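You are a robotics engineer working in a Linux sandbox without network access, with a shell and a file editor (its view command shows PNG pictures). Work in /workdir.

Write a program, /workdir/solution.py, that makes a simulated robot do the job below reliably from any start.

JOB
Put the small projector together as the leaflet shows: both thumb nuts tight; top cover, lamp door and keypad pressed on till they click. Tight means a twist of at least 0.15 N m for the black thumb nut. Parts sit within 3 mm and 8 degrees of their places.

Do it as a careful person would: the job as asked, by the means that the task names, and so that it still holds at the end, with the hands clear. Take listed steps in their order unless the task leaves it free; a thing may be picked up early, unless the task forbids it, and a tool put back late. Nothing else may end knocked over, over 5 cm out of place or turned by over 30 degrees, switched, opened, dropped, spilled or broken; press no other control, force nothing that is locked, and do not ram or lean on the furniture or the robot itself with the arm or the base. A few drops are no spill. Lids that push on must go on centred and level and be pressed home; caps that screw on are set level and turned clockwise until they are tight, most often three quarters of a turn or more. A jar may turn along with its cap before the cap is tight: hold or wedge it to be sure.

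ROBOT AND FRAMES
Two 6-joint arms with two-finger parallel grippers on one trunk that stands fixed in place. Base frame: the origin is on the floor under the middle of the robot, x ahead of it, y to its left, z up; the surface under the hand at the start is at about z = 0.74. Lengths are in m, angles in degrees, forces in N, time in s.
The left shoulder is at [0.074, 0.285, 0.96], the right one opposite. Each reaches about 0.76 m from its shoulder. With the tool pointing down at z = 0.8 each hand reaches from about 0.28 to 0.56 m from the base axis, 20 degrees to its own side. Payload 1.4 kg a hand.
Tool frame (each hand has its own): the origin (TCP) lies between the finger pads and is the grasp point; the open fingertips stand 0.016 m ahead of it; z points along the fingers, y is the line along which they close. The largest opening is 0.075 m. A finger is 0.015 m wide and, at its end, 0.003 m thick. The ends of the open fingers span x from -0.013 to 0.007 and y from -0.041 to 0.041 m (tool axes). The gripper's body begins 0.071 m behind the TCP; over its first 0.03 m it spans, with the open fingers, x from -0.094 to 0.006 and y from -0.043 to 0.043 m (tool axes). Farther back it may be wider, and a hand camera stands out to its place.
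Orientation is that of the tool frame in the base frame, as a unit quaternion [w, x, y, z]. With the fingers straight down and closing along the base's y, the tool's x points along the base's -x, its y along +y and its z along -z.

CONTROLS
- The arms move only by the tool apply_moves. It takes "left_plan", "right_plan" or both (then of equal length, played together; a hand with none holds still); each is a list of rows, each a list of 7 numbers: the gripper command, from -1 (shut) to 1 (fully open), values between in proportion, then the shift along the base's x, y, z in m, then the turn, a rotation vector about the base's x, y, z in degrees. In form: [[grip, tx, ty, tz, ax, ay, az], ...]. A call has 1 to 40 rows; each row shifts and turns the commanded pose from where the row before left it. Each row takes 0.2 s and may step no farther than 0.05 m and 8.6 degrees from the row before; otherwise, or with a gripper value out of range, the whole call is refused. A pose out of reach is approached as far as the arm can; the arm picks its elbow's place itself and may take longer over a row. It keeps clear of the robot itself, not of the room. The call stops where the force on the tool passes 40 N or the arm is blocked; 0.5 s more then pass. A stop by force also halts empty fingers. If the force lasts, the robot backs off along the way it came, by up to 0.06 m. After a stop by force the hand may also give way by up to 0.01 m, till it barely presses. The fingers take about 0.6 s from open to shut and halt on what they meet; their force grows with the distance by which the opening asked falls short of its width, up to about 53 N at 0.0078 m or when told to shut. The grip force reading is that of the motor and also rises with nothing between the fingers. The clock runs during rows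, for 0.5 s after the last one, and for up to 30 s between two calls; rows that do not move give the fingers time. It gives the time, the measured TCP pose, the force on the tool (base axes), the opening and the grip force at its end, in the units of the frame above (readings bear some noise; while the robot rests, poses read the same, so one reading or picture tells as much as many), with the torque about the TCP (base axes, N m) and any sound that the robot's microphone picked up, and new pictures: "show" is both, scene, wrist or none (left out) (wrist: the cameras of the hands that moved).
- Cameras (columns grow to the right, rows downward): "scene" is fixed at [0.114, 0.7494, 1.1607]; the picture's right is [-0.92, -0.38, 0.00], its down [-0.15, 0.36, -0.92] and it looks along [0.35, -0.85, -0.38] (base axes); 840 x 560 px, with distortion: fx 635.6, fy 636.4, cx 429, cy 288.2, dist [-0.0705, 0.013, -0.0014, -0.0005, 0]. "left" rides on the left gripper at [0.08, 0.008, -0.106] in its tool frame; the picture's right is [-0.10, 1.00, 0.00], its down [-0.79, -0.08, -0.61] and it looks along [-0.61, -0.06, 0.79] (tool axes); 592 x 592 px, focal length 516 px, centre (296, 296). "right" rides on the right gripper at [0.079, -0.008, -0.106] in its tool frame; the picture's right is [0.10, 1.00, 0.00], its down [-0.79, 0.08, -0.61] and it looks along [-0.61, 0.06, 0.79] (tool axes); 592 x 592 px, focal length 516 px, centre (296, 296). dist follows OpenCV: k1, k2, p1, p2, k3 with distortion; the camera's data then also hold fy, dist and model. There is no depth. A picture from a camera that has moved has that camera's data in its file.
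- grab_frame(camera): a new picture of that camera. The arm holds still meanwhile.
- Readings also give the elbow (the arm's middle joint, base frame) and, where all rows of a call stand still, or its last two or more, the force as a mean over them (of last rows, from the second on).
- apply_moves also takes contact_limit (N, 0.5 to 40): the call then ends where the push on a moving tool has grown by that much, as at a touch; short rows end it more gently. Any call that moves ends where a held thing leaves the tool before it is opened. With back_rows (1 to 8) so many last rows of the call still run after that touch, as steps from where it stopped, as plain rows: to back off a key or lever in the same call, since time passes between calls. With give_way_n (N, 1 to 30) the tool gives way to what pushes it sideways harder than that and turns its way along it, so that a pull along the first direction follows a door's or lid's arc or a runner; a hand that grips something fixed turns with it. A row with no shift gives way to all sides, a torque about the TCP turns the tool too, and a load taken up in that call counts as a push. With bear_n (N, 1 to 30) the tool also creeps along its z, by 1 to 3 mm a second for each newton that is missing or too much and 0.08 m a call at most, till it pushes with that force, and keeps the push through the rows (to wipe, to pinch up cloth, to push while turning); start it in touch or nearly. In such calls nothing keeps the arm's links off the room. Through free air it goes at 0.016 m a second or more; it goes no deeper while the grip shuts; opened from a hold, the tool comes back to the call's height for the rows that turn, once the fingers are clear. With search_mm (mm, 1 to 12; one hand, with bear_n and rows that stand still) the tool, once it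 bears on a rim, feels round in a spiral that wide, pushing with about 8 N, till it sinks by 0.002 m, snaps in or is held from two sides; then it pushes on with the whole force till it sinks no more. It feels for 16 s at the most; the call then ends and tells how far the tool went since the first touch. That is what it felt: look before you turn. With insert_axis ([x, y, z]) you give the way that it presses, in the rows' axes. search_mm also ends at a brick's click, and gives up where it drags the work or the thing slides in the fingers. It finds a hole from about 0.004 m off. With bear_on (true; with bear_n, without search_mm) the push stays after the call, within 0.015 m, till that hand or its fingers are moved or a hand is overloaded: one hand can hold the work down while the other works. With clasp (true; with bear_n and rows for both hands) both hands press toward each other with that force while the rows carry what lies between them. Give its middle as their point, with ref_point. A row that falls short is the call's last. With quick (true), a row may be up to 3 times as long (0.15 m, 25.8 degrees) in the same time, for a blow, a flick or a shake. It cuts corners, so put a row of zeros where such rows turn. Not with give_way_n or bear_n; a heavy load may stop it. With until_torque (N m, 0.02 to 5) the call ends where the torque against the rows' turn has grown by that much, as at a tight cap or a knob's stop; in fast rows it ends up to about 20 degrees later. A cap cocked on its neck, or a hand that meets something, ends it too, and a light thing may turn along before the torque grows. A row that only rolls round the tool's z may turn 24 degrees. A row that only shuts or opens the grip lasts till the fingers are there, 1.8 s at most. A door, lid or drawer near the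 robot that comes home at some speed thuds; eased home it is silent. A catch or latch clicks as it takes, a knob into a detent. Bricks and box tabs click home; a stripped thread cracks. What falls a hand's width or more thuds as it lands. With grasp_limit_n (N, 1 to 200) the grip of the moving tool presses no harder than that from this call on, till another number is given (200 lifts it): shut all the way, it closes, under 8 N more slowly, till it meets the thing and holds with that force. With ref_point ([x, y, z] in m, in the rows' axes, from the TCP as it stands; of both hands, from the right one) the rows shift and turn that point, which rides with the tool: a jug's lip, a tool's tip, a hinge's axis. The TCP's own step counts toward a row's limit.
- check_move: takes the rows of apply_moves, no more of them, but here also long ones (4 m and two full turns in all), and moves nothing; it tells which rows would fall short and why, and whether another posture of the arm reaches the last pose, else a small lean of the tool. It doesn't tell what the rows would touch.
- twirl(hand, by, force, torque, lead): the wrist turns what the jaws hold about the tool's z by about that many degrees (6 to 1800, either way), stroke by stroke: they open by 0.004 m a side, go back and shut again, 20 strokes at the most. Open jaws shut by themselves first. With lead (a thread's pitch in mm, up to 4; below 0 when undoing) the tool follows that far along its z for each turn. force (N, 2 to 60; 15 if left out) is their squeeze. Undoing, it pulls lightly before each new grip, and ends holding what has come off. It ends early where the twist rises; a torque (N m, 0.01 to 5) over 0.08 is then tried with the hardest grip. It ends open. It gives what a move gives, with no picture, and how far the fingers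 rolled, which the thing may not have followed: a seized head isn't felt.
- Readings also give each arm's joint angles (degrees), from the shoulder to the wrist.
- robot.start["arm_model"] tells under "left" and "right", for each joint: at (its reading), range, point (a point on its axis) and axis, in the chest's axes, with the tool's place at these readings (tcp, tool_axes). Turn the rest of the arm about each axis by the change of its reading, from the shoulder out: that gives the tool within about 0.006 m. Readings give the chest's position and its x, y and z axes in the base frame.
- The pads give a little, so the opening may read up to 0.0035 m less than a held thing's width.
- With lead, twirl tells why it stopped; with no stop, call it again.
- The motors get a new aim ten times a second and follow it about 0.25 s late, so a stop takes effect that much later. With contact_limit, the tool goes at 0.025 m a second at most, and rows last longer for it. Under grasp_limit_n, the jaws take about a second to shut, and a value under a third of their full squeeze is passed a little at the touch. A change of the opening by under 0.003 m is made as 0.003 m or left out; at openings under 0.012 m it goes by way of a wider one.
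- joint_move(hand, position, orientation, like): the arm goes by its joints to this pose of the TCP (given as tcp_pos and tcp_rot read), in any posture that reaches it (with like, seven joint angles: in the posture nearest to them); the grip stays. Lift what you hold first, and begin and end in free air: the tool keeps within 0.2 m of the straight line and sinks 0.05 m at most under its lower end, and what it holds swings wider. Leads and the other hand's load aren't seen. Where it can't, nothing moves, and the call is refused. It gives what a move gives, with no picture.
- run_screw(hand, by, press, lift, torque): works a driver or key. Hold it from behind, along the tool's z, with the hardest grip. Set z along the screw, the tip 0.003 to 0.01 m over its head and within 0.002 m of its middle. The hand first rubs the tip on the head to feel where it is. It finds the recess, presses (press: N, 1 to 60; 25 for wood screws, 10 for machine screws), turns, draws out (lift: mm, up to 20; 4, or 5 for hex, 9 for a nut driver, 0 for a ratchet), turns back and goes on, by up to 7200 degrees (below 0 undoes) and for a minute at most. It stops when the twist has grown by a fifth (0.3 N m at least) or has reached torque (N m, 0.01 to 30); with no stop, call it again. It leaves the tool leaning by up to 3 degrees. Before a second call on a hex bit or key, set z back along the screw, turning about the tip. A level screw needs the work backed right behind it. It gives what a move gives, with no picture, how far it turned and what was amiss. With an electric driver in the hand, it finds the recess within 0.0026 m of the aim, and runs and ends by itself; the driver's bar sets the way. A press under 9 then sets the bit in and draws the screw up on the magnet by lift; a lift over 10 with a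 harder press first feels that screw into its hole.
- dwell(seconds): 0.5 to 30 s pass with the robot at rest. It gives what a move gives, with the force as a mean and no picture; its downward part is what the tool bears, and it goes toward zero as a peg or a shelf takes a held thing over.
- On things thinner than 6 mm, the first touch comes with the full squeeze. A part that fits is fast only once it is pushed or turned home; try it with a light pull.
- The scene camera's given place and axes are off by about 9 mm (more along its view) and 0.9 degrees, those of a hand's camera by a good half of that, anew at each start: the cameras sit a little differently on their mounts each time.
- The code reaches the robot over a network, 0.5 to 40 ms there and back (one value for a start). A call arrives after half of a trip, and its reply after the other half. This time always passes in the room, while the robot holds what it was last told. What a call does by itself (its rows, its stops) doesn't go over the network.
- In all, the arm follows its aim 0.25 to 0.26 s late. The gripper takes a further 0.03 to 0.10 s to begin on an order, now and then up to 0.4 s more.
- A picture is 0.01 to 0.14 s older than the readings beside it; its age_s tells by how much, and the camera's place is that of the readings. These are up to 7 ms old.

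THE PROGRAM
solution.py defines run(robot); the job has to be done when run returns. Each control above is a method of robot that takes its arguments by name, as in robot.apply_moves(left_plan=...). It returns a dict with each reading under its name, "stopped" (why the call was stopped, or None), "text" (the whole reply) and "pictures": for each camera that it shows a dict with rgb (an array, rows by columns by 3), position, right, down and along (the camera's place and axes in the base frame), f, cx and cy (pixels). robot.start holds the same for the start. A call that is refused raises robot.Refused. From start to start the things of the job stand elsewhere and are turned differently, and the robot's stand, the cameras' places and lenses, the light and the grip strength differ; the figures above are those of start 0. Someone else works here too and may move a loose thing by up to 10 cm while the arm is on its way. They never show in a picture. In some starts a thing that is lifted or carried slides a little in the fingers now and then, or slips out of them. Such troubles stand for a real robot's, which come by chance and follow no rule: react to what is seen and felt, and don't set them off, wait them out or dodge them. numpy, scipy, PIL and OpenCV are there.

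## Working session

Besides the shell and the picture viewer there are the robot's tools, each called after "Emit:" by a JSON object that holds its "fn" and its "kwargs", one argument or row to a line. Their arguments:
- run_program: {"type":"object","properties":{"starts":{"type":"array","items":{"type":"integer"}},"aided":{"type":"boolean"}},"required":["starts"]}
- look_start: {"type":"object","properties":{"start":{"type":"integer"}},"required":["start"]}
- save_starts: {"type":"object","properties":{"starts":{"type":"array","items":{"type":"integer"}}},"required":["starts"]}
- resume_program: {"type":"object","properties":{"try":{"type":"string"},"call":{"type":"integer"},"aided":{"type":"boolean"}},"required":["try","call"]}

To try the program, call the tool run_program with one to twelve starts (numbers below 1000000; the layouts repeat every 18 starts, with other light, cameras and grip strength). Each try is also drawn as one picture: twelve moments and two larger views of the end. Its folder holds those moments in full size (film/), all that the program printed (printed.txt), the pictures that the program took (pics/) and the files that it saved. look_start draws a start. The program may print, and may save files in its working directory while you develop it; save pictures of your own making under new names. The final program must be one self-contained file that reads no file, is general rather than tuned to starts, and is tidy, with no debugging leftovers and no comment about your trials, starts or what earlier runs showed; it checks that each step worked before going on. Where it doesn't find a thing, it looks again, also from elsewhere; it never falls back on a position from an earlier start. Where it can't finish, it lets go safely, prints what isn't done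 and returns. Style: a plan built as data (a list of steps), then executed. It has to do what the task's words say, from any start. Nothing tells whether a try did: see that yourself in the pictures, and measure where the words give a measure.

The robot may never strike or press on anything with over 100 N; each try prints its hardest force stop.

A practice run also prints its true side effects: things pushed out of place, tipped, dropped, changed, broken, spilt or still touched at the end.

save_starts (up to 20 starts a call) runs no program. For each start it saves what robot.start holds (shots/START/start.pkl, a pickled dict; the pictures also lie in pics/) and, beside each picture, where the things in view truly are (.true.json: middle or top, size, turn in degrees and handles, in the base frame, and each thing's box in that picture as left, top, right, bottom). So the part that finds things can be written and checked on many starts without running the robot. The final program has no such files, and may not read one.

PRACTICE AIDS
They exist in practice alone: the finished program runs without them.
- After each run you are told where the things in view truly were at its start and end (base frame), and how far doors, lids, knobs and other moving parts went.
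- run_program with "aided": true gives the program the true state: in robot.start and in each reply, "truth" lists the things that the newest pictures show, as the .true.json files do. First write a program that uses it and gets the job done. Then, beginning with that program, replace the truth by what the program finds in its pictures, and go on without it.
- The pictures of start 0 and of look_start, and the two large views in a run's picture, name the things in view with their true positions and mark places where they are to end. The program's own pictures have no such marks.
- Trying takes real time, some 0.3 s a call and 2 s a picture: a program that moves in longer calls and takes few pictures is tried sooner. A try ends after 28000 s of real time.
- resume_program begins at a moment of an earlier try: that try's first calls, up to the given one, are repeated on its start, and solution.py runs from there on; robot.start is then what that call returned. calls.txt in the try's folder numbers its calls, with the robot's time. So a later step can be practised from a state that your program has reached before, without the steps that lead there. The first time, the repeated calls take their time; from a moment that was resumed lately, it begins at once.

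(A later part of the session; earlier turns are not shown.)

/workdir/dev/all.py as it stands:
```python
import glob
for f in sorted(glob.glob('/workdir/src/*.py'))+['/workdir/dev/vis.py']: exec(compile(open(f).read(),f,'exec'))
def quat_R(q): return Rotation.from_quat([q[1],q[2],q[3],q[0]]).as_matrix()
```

```bash
cd /workdir && python dev/show.py 28.11 29 29r 28.7:66 66r -z=1.25 -c=2 "-box=(20,130,580,420)"; sed -n 1,256p src/d_fit.py | sed -n 95,256p
```

```text
        depth, thing, face = np.full(len(rays), 9.0), np.full(len(rays), -1), np.full(len(rays), -1)
        colour = np.tile(TABLE_COLOUR * 0.88, (len(rays), 1))
        back = inv(self.camera)
        for index, (shape, T) in enumerate(scene):
            faces = shape.cast(back @ T, rays, depth)
            hit = faces >= 0
            thing[hit], face[hit] = index, faces[hit]
            colour[hit] = lit(shape, T, faces[hit], rays[hit], self.camera)
        return depth, thing, face, colour


SWELL = 0.6


class Outline:
    """The points on a thing's edges that a view should show, and what the picture has near them."""

    def __init__(self, view, shape, T, others=(), most=900):
        self.view = view
        local = inv(view.camera) @ T
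        e = shape.edge_points
        sight = e[:, :3] - inv(local)[:3, 3]
        front1, front2 = np.sum(sight * e[:, 6:9], 1) < 0, np.sum(sight * e[:, 9:12], 1) < 0
        rim = front1 != front2
        seen = carry(local, e[:, :3])
        keep = (rim | (front1 & front2 & (e[:, 12] == 0))) & (seen[:, 2] > 0.03) & view.inside(view.pixels(seen), 4)
        keep = np.flatnonzero(keep)
        if len(keep) > 3 * most:
            keep = keep[np.linspace(0, len(keep) - 1, 3 * most).astype(int)]
        e, sight, rim, seen = e[keep], sight[keep], rim[keep], seen[keep]
        across = np.cross(sight, e[:, 3:6])
        across /= np.linalg.norm(across, axis=1)[:, None] + 1e-12
        n1, n2, bevel = e[:, 6:9], e[:, 9:12], e[:, 13:14] * (1 - e[:, 12:13])
        across *= np.where(np.sum(across * (n1 + n2), 1) < 0, -1, 1)[:, None]
        normal = (across @ local[:3, :3].T)[:, :2]
        normal /= np.linalg.norm(normal, axis=1)[:, None] + 1e-12
        spots = view.pixels(seen)
        n = len(spots)
        scene = [(shape, T), *others, *view.fingers]
        probes = np.vstack([spots + normal * step for step in (-0.6, 0.6, -2.0, 2.0)])
        depth, thing, face, colour = (a.reshape(4, n, *a.shape[1:]) for a in view.draw(probes, scene))
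        own = (thing == 0) & (shape.owner[face * (thing == 0)] == e[:, 15])
        good = (own[0] | own[1]) & (depth[:2].min(0) > seen[:, 2] - 0.002)
        good &= ~((thing[2:] > 0) & (depth[2:] < seen[:, 2])).any(0)
        self.inner, self.outer = colour[2] @ TO_OPPONENT, colour[3] @ TO_OPPONENT
        contrast = np.linalg.norm(self.outer - self.inner, axis=1)
        good &= (contrast > 14) & (np.abs(colour[0] - colour[2]).max(1) + np.abs(colour[1] - colour[3]).max(1) < 25)
        nearer = np.where((np.sum(across * n1, 1) < np.sum(across * n2, 1))[:, None], n1, n2)
        points = e[:, :3] - bevel * np.where(rim[:, None], nearer, (n1 + n2) / 2)
        good = np.flatnonzero(good)
        if len(good) > most:
            good = good[np.linspace(0, len(good) - 1, most).astype(int)]
        self.points, self.normal, self.solid = points[good], normal[good], e[good, 15].astype(int)
        self.inner, self.outer = self.inner[good], self.outer[good]
        self.trust = e[good, 14] * np.clip(contrast[good] / 50, 0.3, 1) * np.where(rim[good] | (bevel[good, 0] == 0), 1, 0.4)
        self.spots = view.pixels(carry(local, self.points))

    def __len__(self):
        return len(self.points)

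    def search(self, reach):
        """Rates each place within reach pixels across each edge, and keeps the best few."""
        steps = np.arange(-reach - 3, reach + 3.01, 0.5)
        along = self.normal[:, ::-1] * (-1, 1)
        line = self.spots[:, None] + self.normal[:, None] * steps[:, None]
        shades = sum(self.view.sample(self.view.opponent, line + along[:, None] * k) for k in (-1.2, 0, 1.2)) / 3
        wanted = self.outer - self.inner
        contrast = np.linalg.norm(wanted, axis=1)[:, None]
        level = np.einsum("nsc,nc->ns", shades, wanted / contrast)
        slope = level[:, 4:] - level[:, :-4]
        before, after = shades[:, 1:-11], shades[:, 11:-1]
        step = after - before
        rise = level[:, 11:-1] - level[:, 1:-11]
        likeness = np.clip(rise / (np.linalg.norm(step, axis=2) + 2), 0, 1) ** 2
        weights = np.array([0.5, 1.0, 1.0])
        off = sum(np.sum(((found - due[:, None]) * weights) ** 2, 2) for found, due in ((before, self.inner), (after, self.outer)))
        middle = slope[:, 4:-4]
        quality = np.clip(middle / (0.3 * contrast + 3), 0, 1) * likeness / (1 + off / 60 ** 2)
        left, right = slope[:, 3:-5], slope[:, 5:-3]
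        quality *= (middle >= left) & (middle > right)
        best = np.argsort(-quality, 1)[:, :4]
        pick = lambda a: np.take_along_axis(a, best, 1)
        bend = np.minimum(pick(left + right - 2 * middle), -1e-6)
        self.found = steps[6:-6][best] + np.clip(0.25 * pick(left - right) / bend, -0.25, 0.25)
        self.quality = pick(quality)

    def misses(self, local, spread):
        """For a pose in the camera: pixels to the matching edges, their weights, the points, the slopes."""
        seen = carry(local, self.points)
        moved = np.sum((self.view.pixels(seen) - self.spots) * self.normal, 1)
        miss = self.found - moved[:, None]
        weight = self.quality / (1 + (miss / spread) ** 2) ** 2
        best = weight.argmax(1)
        rows = np.arange(len(best))
        slopes = np.c_[self.normal, -np.sum(self.normal * seen[:, :2], 1) / seen[:, 2]] * (self.view.f / seen[:, 2:])
        return miss[rows, best], weight[rows, best] * self.trust, seen, slopes

    def best_shift(self, reach):
        """The shift in the picture that puts the most points on edges."""
        grid = np.mgrid[-reach:reach + 1, -reach:reach + 1].reshape(2, -1).T
        grid = grid[np.hypot(*grid.T) <= reach]
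        steps = np.arange(-reach, reach + 1)
        table = (self.quality[:, :, None] / (1 + ((self.found[:, :, None] - steps) / 2.0) ** 2)).max(1)
        index = np.rint(self.normal @ grid.T).astype(int) + reach
        votes = self.trust @ np.take_along_axis(table, index, 1)
        return grid[np.argmax(votes * (1 - 0.1 * np.sum(grid ** 2, 1) / reach ** 2))]


class Fit:
    """A fitted pose, with the share of edge points that matched and the information of the picture."""

    def __init__(self, T, share=0.0, count=0, information=None):
        self.T, self.share, self.count = T, share, count
        self.information = np.zeros((6, 6)) if information is None else information


def twist(T, reference):
    """Shift (mm) and turn (degrees) that take the reference pose to T."""
    return np.r_[(T[:3, 3] - reference[:3, 3]) * 1000, turn_of(T[:3, :3] @ reference[:3, :3].T)]


def twisted(T, by):
    return pose(T[:3, 3] + by[:3] / 1000, turn(by[3:]) @ T[:3, :3])


def belief(shift, turning, axes=np.eye(3)):
    """Information matrix of spreads in mm and degrees along and about the given axes."""
    spreads = np.r_[np.ones(3) * shift, np.ones(3) * turning]
    frame = np.kron(np.eye(2), axes)
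    return frame @ np.diag(spreads ** -2.0) @ frame.T


def fit_pose(view, shape, T, prior, others=(), reach=14, expected=None):
    """Moves a thing's model from pose T onto its edges in the picture, all of which may show a little too far out or in."""
    expected = T if expected is None else expected
    back, R = inv(view.camera), view.camera[:3, :3]
    result = Fit(T)
    for span, spreads in ((reach, (5, 4, 3, 3, 2)), (7, (3, 2, 2, 1.5)), (4, (1.5, 1, 1, 1))):
        if span > reach:
            continue
        outline = Outline(view, shape, T, others)
        if len(outline) < 12:
            return Fit(T)
        outline.search(span)
        if span > 7:
            shift = outline.best_shift(span)
            depth = carry(back @ T, outline.points)[:, 2].mean()
            T = shifted(T, R @ np.r_[shift * depth / view.f, 0])
        noise = 0.5 * np.sqrt(max(1.0, outline.trust.sum() / 25))
        for spread in spreads:
            miss, weight, seen, slopes = outline.misses(back @ T, spread)
            slopes = slopes @ R.T
            arms = carry(view.camera, seen) - T[:3, 3]
            J = np.c_[slopes / 1000, np.radians(np.cross(arms, slopes))]
            weighted = (J - weight @ J / (weight.sum() + (noise / SWELL) ** 2)).T * weight / noise ** 2
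            information, pull = weighted @ J, weighted @ miss - prior @ twist(T, expected)
            T = twisted(T, np.linalg.solve(information + prior, pull))
        miss, weight = outline.misses(back @ T, 2.5)[:2]
        matched = np.clip(weight / outline.trust / 0.35, 0, 1) * (np.abs(miss) < 1.8)
        result = Fit(T, float(matched @ outline.trust / outline.trust.sum()), len(outline), information)
    return result
```

View /workdir/v/s.jpg

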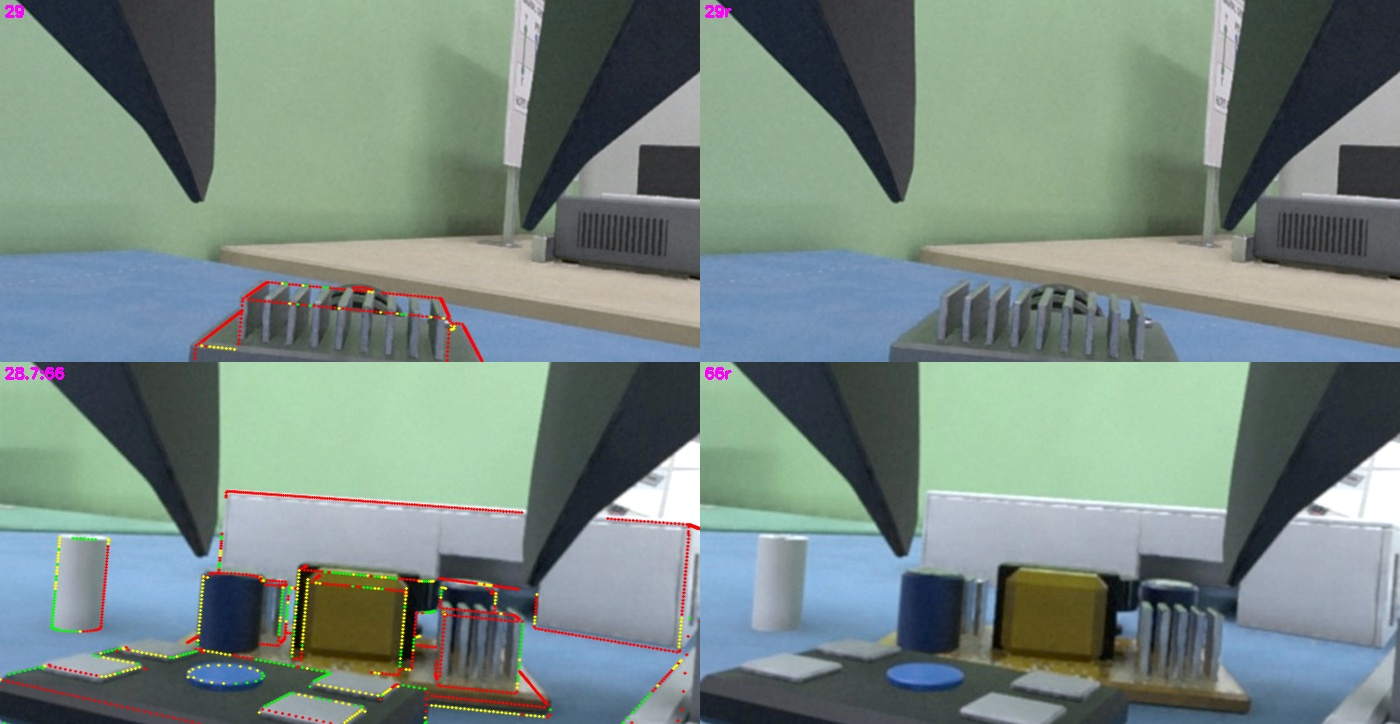

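```bash
cd /workdir && sed -n 1,311p src/e_map.py | sed -n '60,311p'
```

```text
        return self.parent is other or isinstance(self.parent, Thing) and self.parent.rides_with(other)

    def slopes(self, size):
        """How the pose follows the map's numbers."""
        H = np.zeros((6, size))
        if self.parent is not None:
            H = lever(self.parent.T, self.T[:3, 3]) @ self.parent.slopes(size)
        H[:, self.slot] = np.eye(6) if self.parent is None else axes_of(self.parent.T)
        return H

    def correct(self, by):
        self.local = twisted(self.local, by)


class Calibration:
    """Takes an arm's readings to the true poses of its camera and its fingers.

    The numbers are: six joint offsets, the wrist's sag, the shoulder's shift and tilt, the twist of
    the camera's mount, and a further twist that holds only near the present pose."""

    SPREADS = np.r_[2, 2, 2, 3.5, 2, 2, 1.0, 6, 6, 6, 0.4, 0.4, 5, 5, 5, 0.4, 0.4, 0.4, 0.9, 0.9, 0.9, 0.15, 0.15, 0.15]

    def __init__(self, side, mount, slot):
        self.side, self.mount, self.slot = side, mount, slot
        self.numbers = np.zeros(len(self.SPREADS))
        self.fingers = inv(mount)
        self.read = self.viewed = self.cached = None

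    def camera(self, read, numbers=None):
        x = self.numbers if numbers is None else numbers
        q = joints_of(self.side, read)
        true = q + x[:6]
        true[3] += x[6] * np.hypot(read[0, 2], read[1, 2])
        root = pose(shoulder(self.side))
        base = twisted(root, np.r_[x[7:12], 0]) @ inv(root)
        mount = self.mount @ twisted(np.eye(4), x[12:18] + x[18:])
        return base @ tool_of(self.side, true) @ inv(tool_of(self.side, q)) @ read @ mount

    def reading_for(self, T):
        """The pose that the arm reads when its fingers truly are at T."""
        read = T
        for _ in range(3):
            read = read @ inv(self.camera(read) @ self.fingers) @ T
            read = pose(read[:3, 3], turn(turn_of(read)))
        return read

    def set_reading(self, read):
        self.read, self.cached = read, None
        self.T = self.camera(read) @ self.fingers

    def slopes(self, size):
        if self.cached is None:
            steps = np.eye(len(self.numbers)) * 0.01
            moved = [self.camera(self.read, self.numbers + step) @ self.fingers for step in steps]
            self.cached = np.array([twist(T, self.T) for T in moved]).T / 0.01
        H = np.zeros((6, size))
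        H[:, self.slot] = self.cached
        return H

    def correct(self, by):
        self.numbers = self.numbers + by
        self.T = self.camera(self.read) @ self.fingers


class Map:
    """A Kalman filter over the poses of all things and the calibrations of both arms."""

    def __init__(self, mounts):
        count = len(Calibration.SPREADS)
        self.eyes = {hand: Calibration(SIDES[hand], mount, slice(k * count, (k + 1) * count))
                     for k, (hand, mount) in enumerate(mounts.items())}
        names = [(name, name) for name in KINDS if name not in ("spacer", "nut")]
        names += [(f"{kind} {k}", kind) for kind in ("spacer", "nut") for k in (1, 2)]
        self.things = {name: Thing(name, kind, slice(2 * count + 6 * k, 2 * count + 6 * k + 6))
                       for k, (name, kind) in enumerate(names)}
        self.P = np.diag(np.r_[Calibration.SPREADS, Calibration.SPREADS, np.ones(6 * len(names) + 6)] ** 2)

    def __getitem__(self, name):
        return self.things[name]

    def known(self, *without):
        return [t for t in self.things.values() if t.known and t not in without]

    def loose(self):
        """The things that stand on the bench by themselves, or have yet to be found there."""
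        return [t for t in self.things.values() if t.parent is None and t.sort != "leaflet"]

    def put(self, thing, T, spreads, parent=None):
        """Sets a thing's pose anew, with spreads along and about its parent's axes."""
        thing.parent, thing.local = parent, T if parent is None else inv(parent.T) @ T
        self.P[thing.slot], self.P[:, thing.slot] = 0, 0
        self.loosen(thing, np.maximum(spreads, 0.1))

    def trial(self, model, T, spreads):
        """A thing that is only supposed, and looks like the model, to be tried against a picture."""
        thing = Thing(model.name, model.sort, slice(len(self.P) - 6, len(self.P)))
        thing.shape = thing.looks = model.looks
        self.put(thing, T, spreads)
        return thing

    def whole(self, thing):
        """The solids of a thing and of all that rides on it."""
        riders = [t for t in self.things.values() if t.parent is thing]
        return thing.shape.solids + [solid.moved(t.local) for t in riders for solid in self.whole(t)]

    def put_turned(self, thing, T):
        """Gives a thing another of the poses in which it looks the same."""
        thing.local = thing.local @ inv(thing.T) @ T

    def loosen(self, thing, spreads):
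        self.P[thing.slot, thing.slot] += np.diag(np.asarray(spreads, float) ** 2)

    def attend(self, view):
        """Makes a view the present one of its camera; what held only near the last one fades."""
        eye = view.eye
        eye.set_reading(view.read)
        if eye.viewed is not None:
            distance, angle = gap_between(eye.viewed, view.read)
            kept = 0.9 * np.exp(-distance / 0.1 - angle / 40)
            part = np.arange(eye.slot.stop - 6, eye.slot.stop)
            self.P[part] *= kept
            self.P[:, part] *= kept
            self.P[part, part] += (1 - kept ** 2) * Calibration.SPREADS[-6:] ** 2
            eye.correct(np.r_[np.zeros(len(eye.numbers) - 6), (kept - 1) * eye.numbers[-6:]])
        eye.viewed = view.read
        self.aim(view)

    def aim(self, view):
        view.camera = view.eye.T @ inv(view.eye.fingers)
        view.fingers = [(view.mask, view.eye.T)]

    def in_sight(self, view):
        """The things that may show in a view."""
        shown = []
        for thing in self.known():
            x, y, z = carry(inv(view.camera), thing.middle)
            if max(abs(x), abs(y)) < 0.6 * z + 0.6 * length(thing.kind.size):
                shown.append(thing)
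        return shown

    def others(self, view, thing):
        return scene_of(other for other in self.in_sight(view) if other is not thing)

    def doubt(self, view, thing):
        """Slopes and covariance of a thing's pose as the view's camera would see it."""
        size = len(self.P)
        H = thing.slopes(size) - lever(view.eye.T, thing.T[:3, 3]) @ view.eye.slopes(size)
        return H, H @ self.P @ H.T + np.eye(6) * 0.03 ** 2

    def reach(self, view, thing, S):
        """How many pixels from where it is expected a thing with this covariance may show."""
        distance = max(0.1, length(thing.middle - view.camera[:3, 3]))
        spread = np.sqrt(np.diag(S)[:3].max()) / 1000 + np.radians(np.sqrt(np.diag(S)[3:].max())) * length(thing.kind.size) / 3
        return int(np.clip(3 * spread / distance * view.f, 7, 70))

    def is_sharp(self, view, thing):
        """Whether it is known to within a few pixels where a thing shows."""
        return self.reach(view, thing, self.doubt(view, thing)[1]) < 24

    def match(self, view, thing, start=None, slack=None, others=None):
        """Fits a thing to the picture, as far from where it is expected as the doubt allows."""
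        H, S = self.doubt(view, thing)
        if slack is not None:
            S = S + (H[:, thing.slot] * np.square(slack)) @ H[:, thing.slot].T
        reach = self.reach(view, thing, S) if start is None else 14
        others = self.others(view, thing) if others is None else others
        fit = fit_pose(view, thing.shape, thing.T if start is None else start, np.linalg.inv(S), others, reach, thing.T)
        if reach > 20:
            fit = fit_pose(view, thing.shape, fit.T, np.linalg.inv(S), others, 10, thing.T)
        change = twist(fit.T, thing.T)
        fit.surprise, fit.doubt = float(change @ np.linalg.solve(S, change)), S
        return fit

    def learn(self, view, thing, fit):
        """Takes a fit into the map."""
        H, S = self.doubt(view, thing)
        pull = (fit.information + np.linalg.inv(fit.doubt)) @ twist(fit.T, thing.T)
        gain = self.P @ H.T @ np.linalg.inv(np.eye(6) + fit.information @ S)
        change = gain @ pull
        self.P -= gain @ fit.information @ H @ self.P
        self.P = (self.P + self.P.T) / 2
        self.correct(change)
        self.aim(view)
        thing.sightings += 1
        if thing.sort in TWO_FACED and thing.parent is None and thing.facing < 1.5:
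            others = scene_of(t for t in self.in_sight(view) if t is not thing and not t.rides_with(thing))
            thing.facing += preference(view, thing.looks, thing.T, thing.T @ HALF_TURN, others)
            if thing.facing < 0:
                self.put_turned(thing, thing.T @ HALF_TURN)
                thing.facing *= -1

    def measure(self, H, off, noise):
        """Learns that what the slopes H tell of, and what now is off by so much, is zero but for some noise."""
        gain = self.P @ H.T @ np.linalg.inv(H @ self.P @ H.T + np.diag(np.square(noise)))
        self.P -= gain @ H @ self.P
        self.correct(-gain @ off)

    def resting(self, kind, T):
        """The pose near T in which a thing rests flat on the bench, or on the holder."""
        rest, holder = at_rest(kind, T), self["holder"]
        on_holder = holder.known and np.all(np.abs(carry(inv(holder.T), rest[:3, 3]))[:2] < holder.shape.high[:2])
        return raised(rest, FLOOR / 1000 * (on_holder and kind not in LARGE))

    def ground(self, thing):
        """Learns that a thing rests flat on the bench or on the holder, unless it stands across the holder's edge."""
        holder, corners, level = self["holder"], carry(thing.T, thing.shape.corners), BENCH
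        if thing is not holder:
            feet = carry(inv(holder.T), corners[corners[:, 2] < corners[:, 2].min() + 0.0085])
            beyond = (np.abs(feet[:, :2]) - holder.shape.high[:2]).max(1)
            if beyond.min() < 0.002 and beyond.max() > -0.002:
                return
            level += FLOOR / 1000 * (beyond.max() < 0)
        axis = max([*thing.T[:3, :3].T, *-thing.T[:3, :3].T], key=lambda axis: axis[2])
        lean = np.degrees(np.cross((0, 0, 1), axis))
        foot = thing.T[2, 3] + ((corners - thing.T[:3, 3]) @ axis).min() * (lean_of(thing.T) > 45)
        self.measure(thing.slopes(len(self.P))[2:5], np.r_[(foot - level) * 1000, lean[:2]], (0.25, 0.2, 0.2))

    def correct(self, change):
        for item in [*self.eyes.values(), *self.known()]:
            item.correct(change[item.slot])

    def touches(self, thing, host, S, within):
        """Learns that a thing is as high as the pose S on its host, if it was taken to be within so many mm of that."""
        H = thing.slopes(len(self.P)) - lever(host.T, thing.T[:3, 3]) @ host.slopes(len(self.P))
        off = twist(thing.T, host.T @ S)
        if abs(off[2]) < within:
            self.measure(H[2:3], off[2:3], [0.4])

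    def flex(self, eye):
        """Allows for the give of an arm that bears on something."""
        part = np.arange(eye.slot.stop - 6, eye.slot.stop - 3)
        self.P[part, part] += 1.5 ** 2

    def observe(self, view, thing, slack=None):
        """Looks for a thing where it should be, or within some slack of that, and learns from it if it is there."""
        fit = self.match(view, thing, slack=slack)
        due = (0.5 if slack is None else 0.6) - 0.08 * (thing.parent is not None)
        fit.good = fit.count >= 25 and fit.surprise < 35 and fit.share >= due - 0.15
        if fit.good and fit.share < due:
            fit.good = resemblance(view, thing.shape, fit.T, self.others(view, thing))[0] > 0.5
        if fit.good:
            if slack is not None:
                self.loosen(thing, slack)
            self.learn(view, thing, fit)
        return fit

    def has_gone(self, view, thing, fit):
        """Whether a picture shows bare bench where a loose thing should stand."""
        if thing.parent is not None or thing.sort == "leaflet" or fit.count < 60 or fit.share > 0.45:
            return False
        place = view.cover([(thing.shape, thing.T)]) & ~view.hidden & ~view.cover(self.others(view, thing), 3)
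        return np.sum(view.bare[place] > 0.5) > 100 + place.sum() * (0.2 if thing.sort in LARGE else 0.5)
```

```bash
cd /workdir && sed -n 1,59p src/e_map.py; sed -n 1,94p src/d_fit.py
```

```text
# ------------------------------- where things are, and how the arms are misread

TWO_FACED = ("fan", "cover", "case")
LARGE = ("case", "cover", "holder")
HALF_TURN = flat(0, 0, 0, 180)


def lever(T, point):
    """Turns a twist about a pose's origin into the same twist about another point."""
    x, y, z = np.radians(point - T[:3, 3]) * 1000
    M = np.eye(6)
    M[:3, 3:] = [[0, z, -y], [-z, 0, x], [y, -x, 0]]
    return M


def axes_of(T):
    return np.kron(np.eye(2), T[:3, :3])


def scene_of(things):
    return [(thing.shape, thing.T) for thing in things]


class Thing:
    """One thing of the job. It stands on the bench, or rides with a hand or another thing."""

    def __init__(self, name, kind, slot):
        self.name, self.kind, self.slot, self.shape = name, KINDS[kind], slot, KINDS[kind].shape
        self.sort, self.parent, self.local, self.last, self.fitted = kind, None, None, None, False
        self.merit, self.facing, self.grounded, self.fast = 0.0, 0.0, True, False
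        self.looks, self.hops, self.searches, self.sightings = self.shape, 0, 0, 0

    @property
    def T(self):
        if self.local is None:
            raise Lost(self)
        return self.local if self.parent is None else self.parent.T @ self.local

    @property
    def known(self):
        return self.local is not None and (not isinstance(self.parent, Thing) or self.parent.known)

    @property
    def certain(self):
        """Whether it is known, and also which way round it stands."""
        return self.known and (self.sort not in TWO_FACED or self.facing > 0.25)

    @property
    def middle(self):
        return carry(self.T, self.kind.middle)

    def forget(self):
        if self.known:
            self.last, self.searches, self.sightings = self.middle, 0, 0
        self.parent, self.local, self.fitted, self.fast, self.merit, self.facing = None, None, False, False, 0.0, 0.0

    def rides_with(self, other):

# ------------------------------------------------- fitting models to pictures

BENCH = 0.74
TABLE_COLOUR = np.array([92.0, 125.0, 166.0])
SIDE_LIGHT = np.array([0.58, 0.6, 0.64])
TO_OPPONENT = np.array([[1 / 3, 1 / 3, 1 / 3], [1.0, -1.0, 0.0], [0.0, -1.0, 1.0]]).T


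def disc(radius):
    return cv2.getStructuringElement(cv2.MORPH_ELLIPSE, (2 * radius + 1, 2 * radius + 1))


def lit(shape, T, faces, rays, camera):
    """Colours of the faces that a camera's rays meet: brighter the more they face up, and glossy at a glancing look."""
    normals, ways = shape.normals[faces] @ T[:3, :3].T, np.c_[rays, np.ones(len(rays))] @ camera[:3, :3].T
    gloss = 70 * (1 - np.abs(np.sum(normals * ways, 1)) / np.linalg.norm(ways, axis=1)) ** 5
    return shape.colours[faces] * (SIDE_LIGHT + (1 - SIDE_LIGHT) * np.clip(normals[:, 2:], -0.5, 1)) + gloss[:, None]


class View:
    """A hand camera's picture, with the camera's pose and the fingers that hide part of it."""

    def __init__(self, picture, camera, fingers=(), gain=None):
        self.f, self.centre = picture["f"], np.array([picture["cx"], picture["cy"]]) - 0.5
        self.camera, self.fingers = camera, list(fingers)
        self.raw = cv2.GaussianBlur(np.asarray(picture["rgb"], np.float32), (0, 0), 0.7)
        self.size = self.raw.shape[1::-1]
        self.gain = self.balance(np.ones(3) if gain is None else gain)
        self.rgb = (self.raw * self.gain).astype(np.float32)
        self.opponent = (self.rgb @ TO_OPPONENT).astype(np.float32)

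    def balance(self, otherwise):
        """Gains that give the bench its usual colour."""
        pixels = self.raw[::4, ::4].reshape(-1, 3) + 1
        r, g, b = pixels.T
        bench = (g > 45) & (r < 0.87 * g) & (r > 0.45 * g) & (b > 1.1 * g) & (b < 1.6 * g)
        if bench.sum() < 400:
            return otherwise
        shades = pixels[bench]
        brighter = shades[:, 1] >= np.percentile(shades[:, 1], 25)
        return TABLE_COLOUR / np.median(shades[brighter], 0)

    def pixels(self, points):
        """Pixels of points given in the camera's frame."""
        return points[:, :2] / np.maximum(points[:, 2:], 1e-3) * self.f + self.centre

    def project(self, points):
        return self.pixels(carry(inv(self.camera), np.atleast_2d(points)))

    def on_level(self, pixels, z):
        ways = np.c_[(np.atleast_2d(pixels) - self.centre) / self.f, np.ones(len(np.atleast_2d(pixels)))]
        ways = ways @ self.camera[:3, :3].T
        reach = (z - self.camera[2, 3]) / np.minimum(ways[:, 2], -0.05)
        return self.camera[:3, 3] + ways * reach[:, None]

    def inside(self, pixels, margin=0.0):
        return np.all((pixels >= margin) & (pixels <= np.array(self.size) - 1 - margin), 1)

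    def sample(self, image, pixels):
        grid = pixels.astype(np.float32)
        return cv2.remap(image, grid[..., 0], grid[..., 1], cv2.INTER_LINEAR, borderMode=cv2.BORDER_REPLICATE)

    def cover(self, scene, margin=0):
        """A mask of the pixels that a scene covers."""
        mask = np.zeros(self.size[::-1], np.uint8)
        for shape, T in scene:
            spots = np.clip(self.project(carry(T, shape.corners)), -4000, 4000).astype(np.int32)
            for corners in np.split(spots, shape.starts[1:]):
                cv2.fillConvexPoly(mask, cv2.convexHull(corners), 1)
        return cv2.dilate(mask, disc(margin)) > 0

    def hidden(self):
        """The pixels that the hand takes up."""
        mask = self.cover(self.fingers, 6)
        mask[int(0.8 * len(mask)):] = True
        return mask

    def bare(self):
        """For each pixel, how much it looks like the bench, in the light or in a shadow."""
        r, g, b = np.log(cv2.GaussianBlur(self.rgb, (0, 0), 1.2) / TABLE_COLOUR + 0.01).transpose(2, 0, 1)
        off = ((r - g) / 0.15) ** 2 + ((b - g) / 0.11) ** 2 + ((g + 0.2) / 0.6) ** 4
        return (1 / (1 + off ** 3)).astype(np.float32)

    def without_colours(self):
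        lean = copy.copy(self)
        lean.raw = lean.rgb = lean.opponent = None
        return lean

    def draw(self, pixels, scene):
        """Depth, scene index, face and colour that the scene shows at these pixels."""
        rays = (pixels - self.centre) / self.f
```

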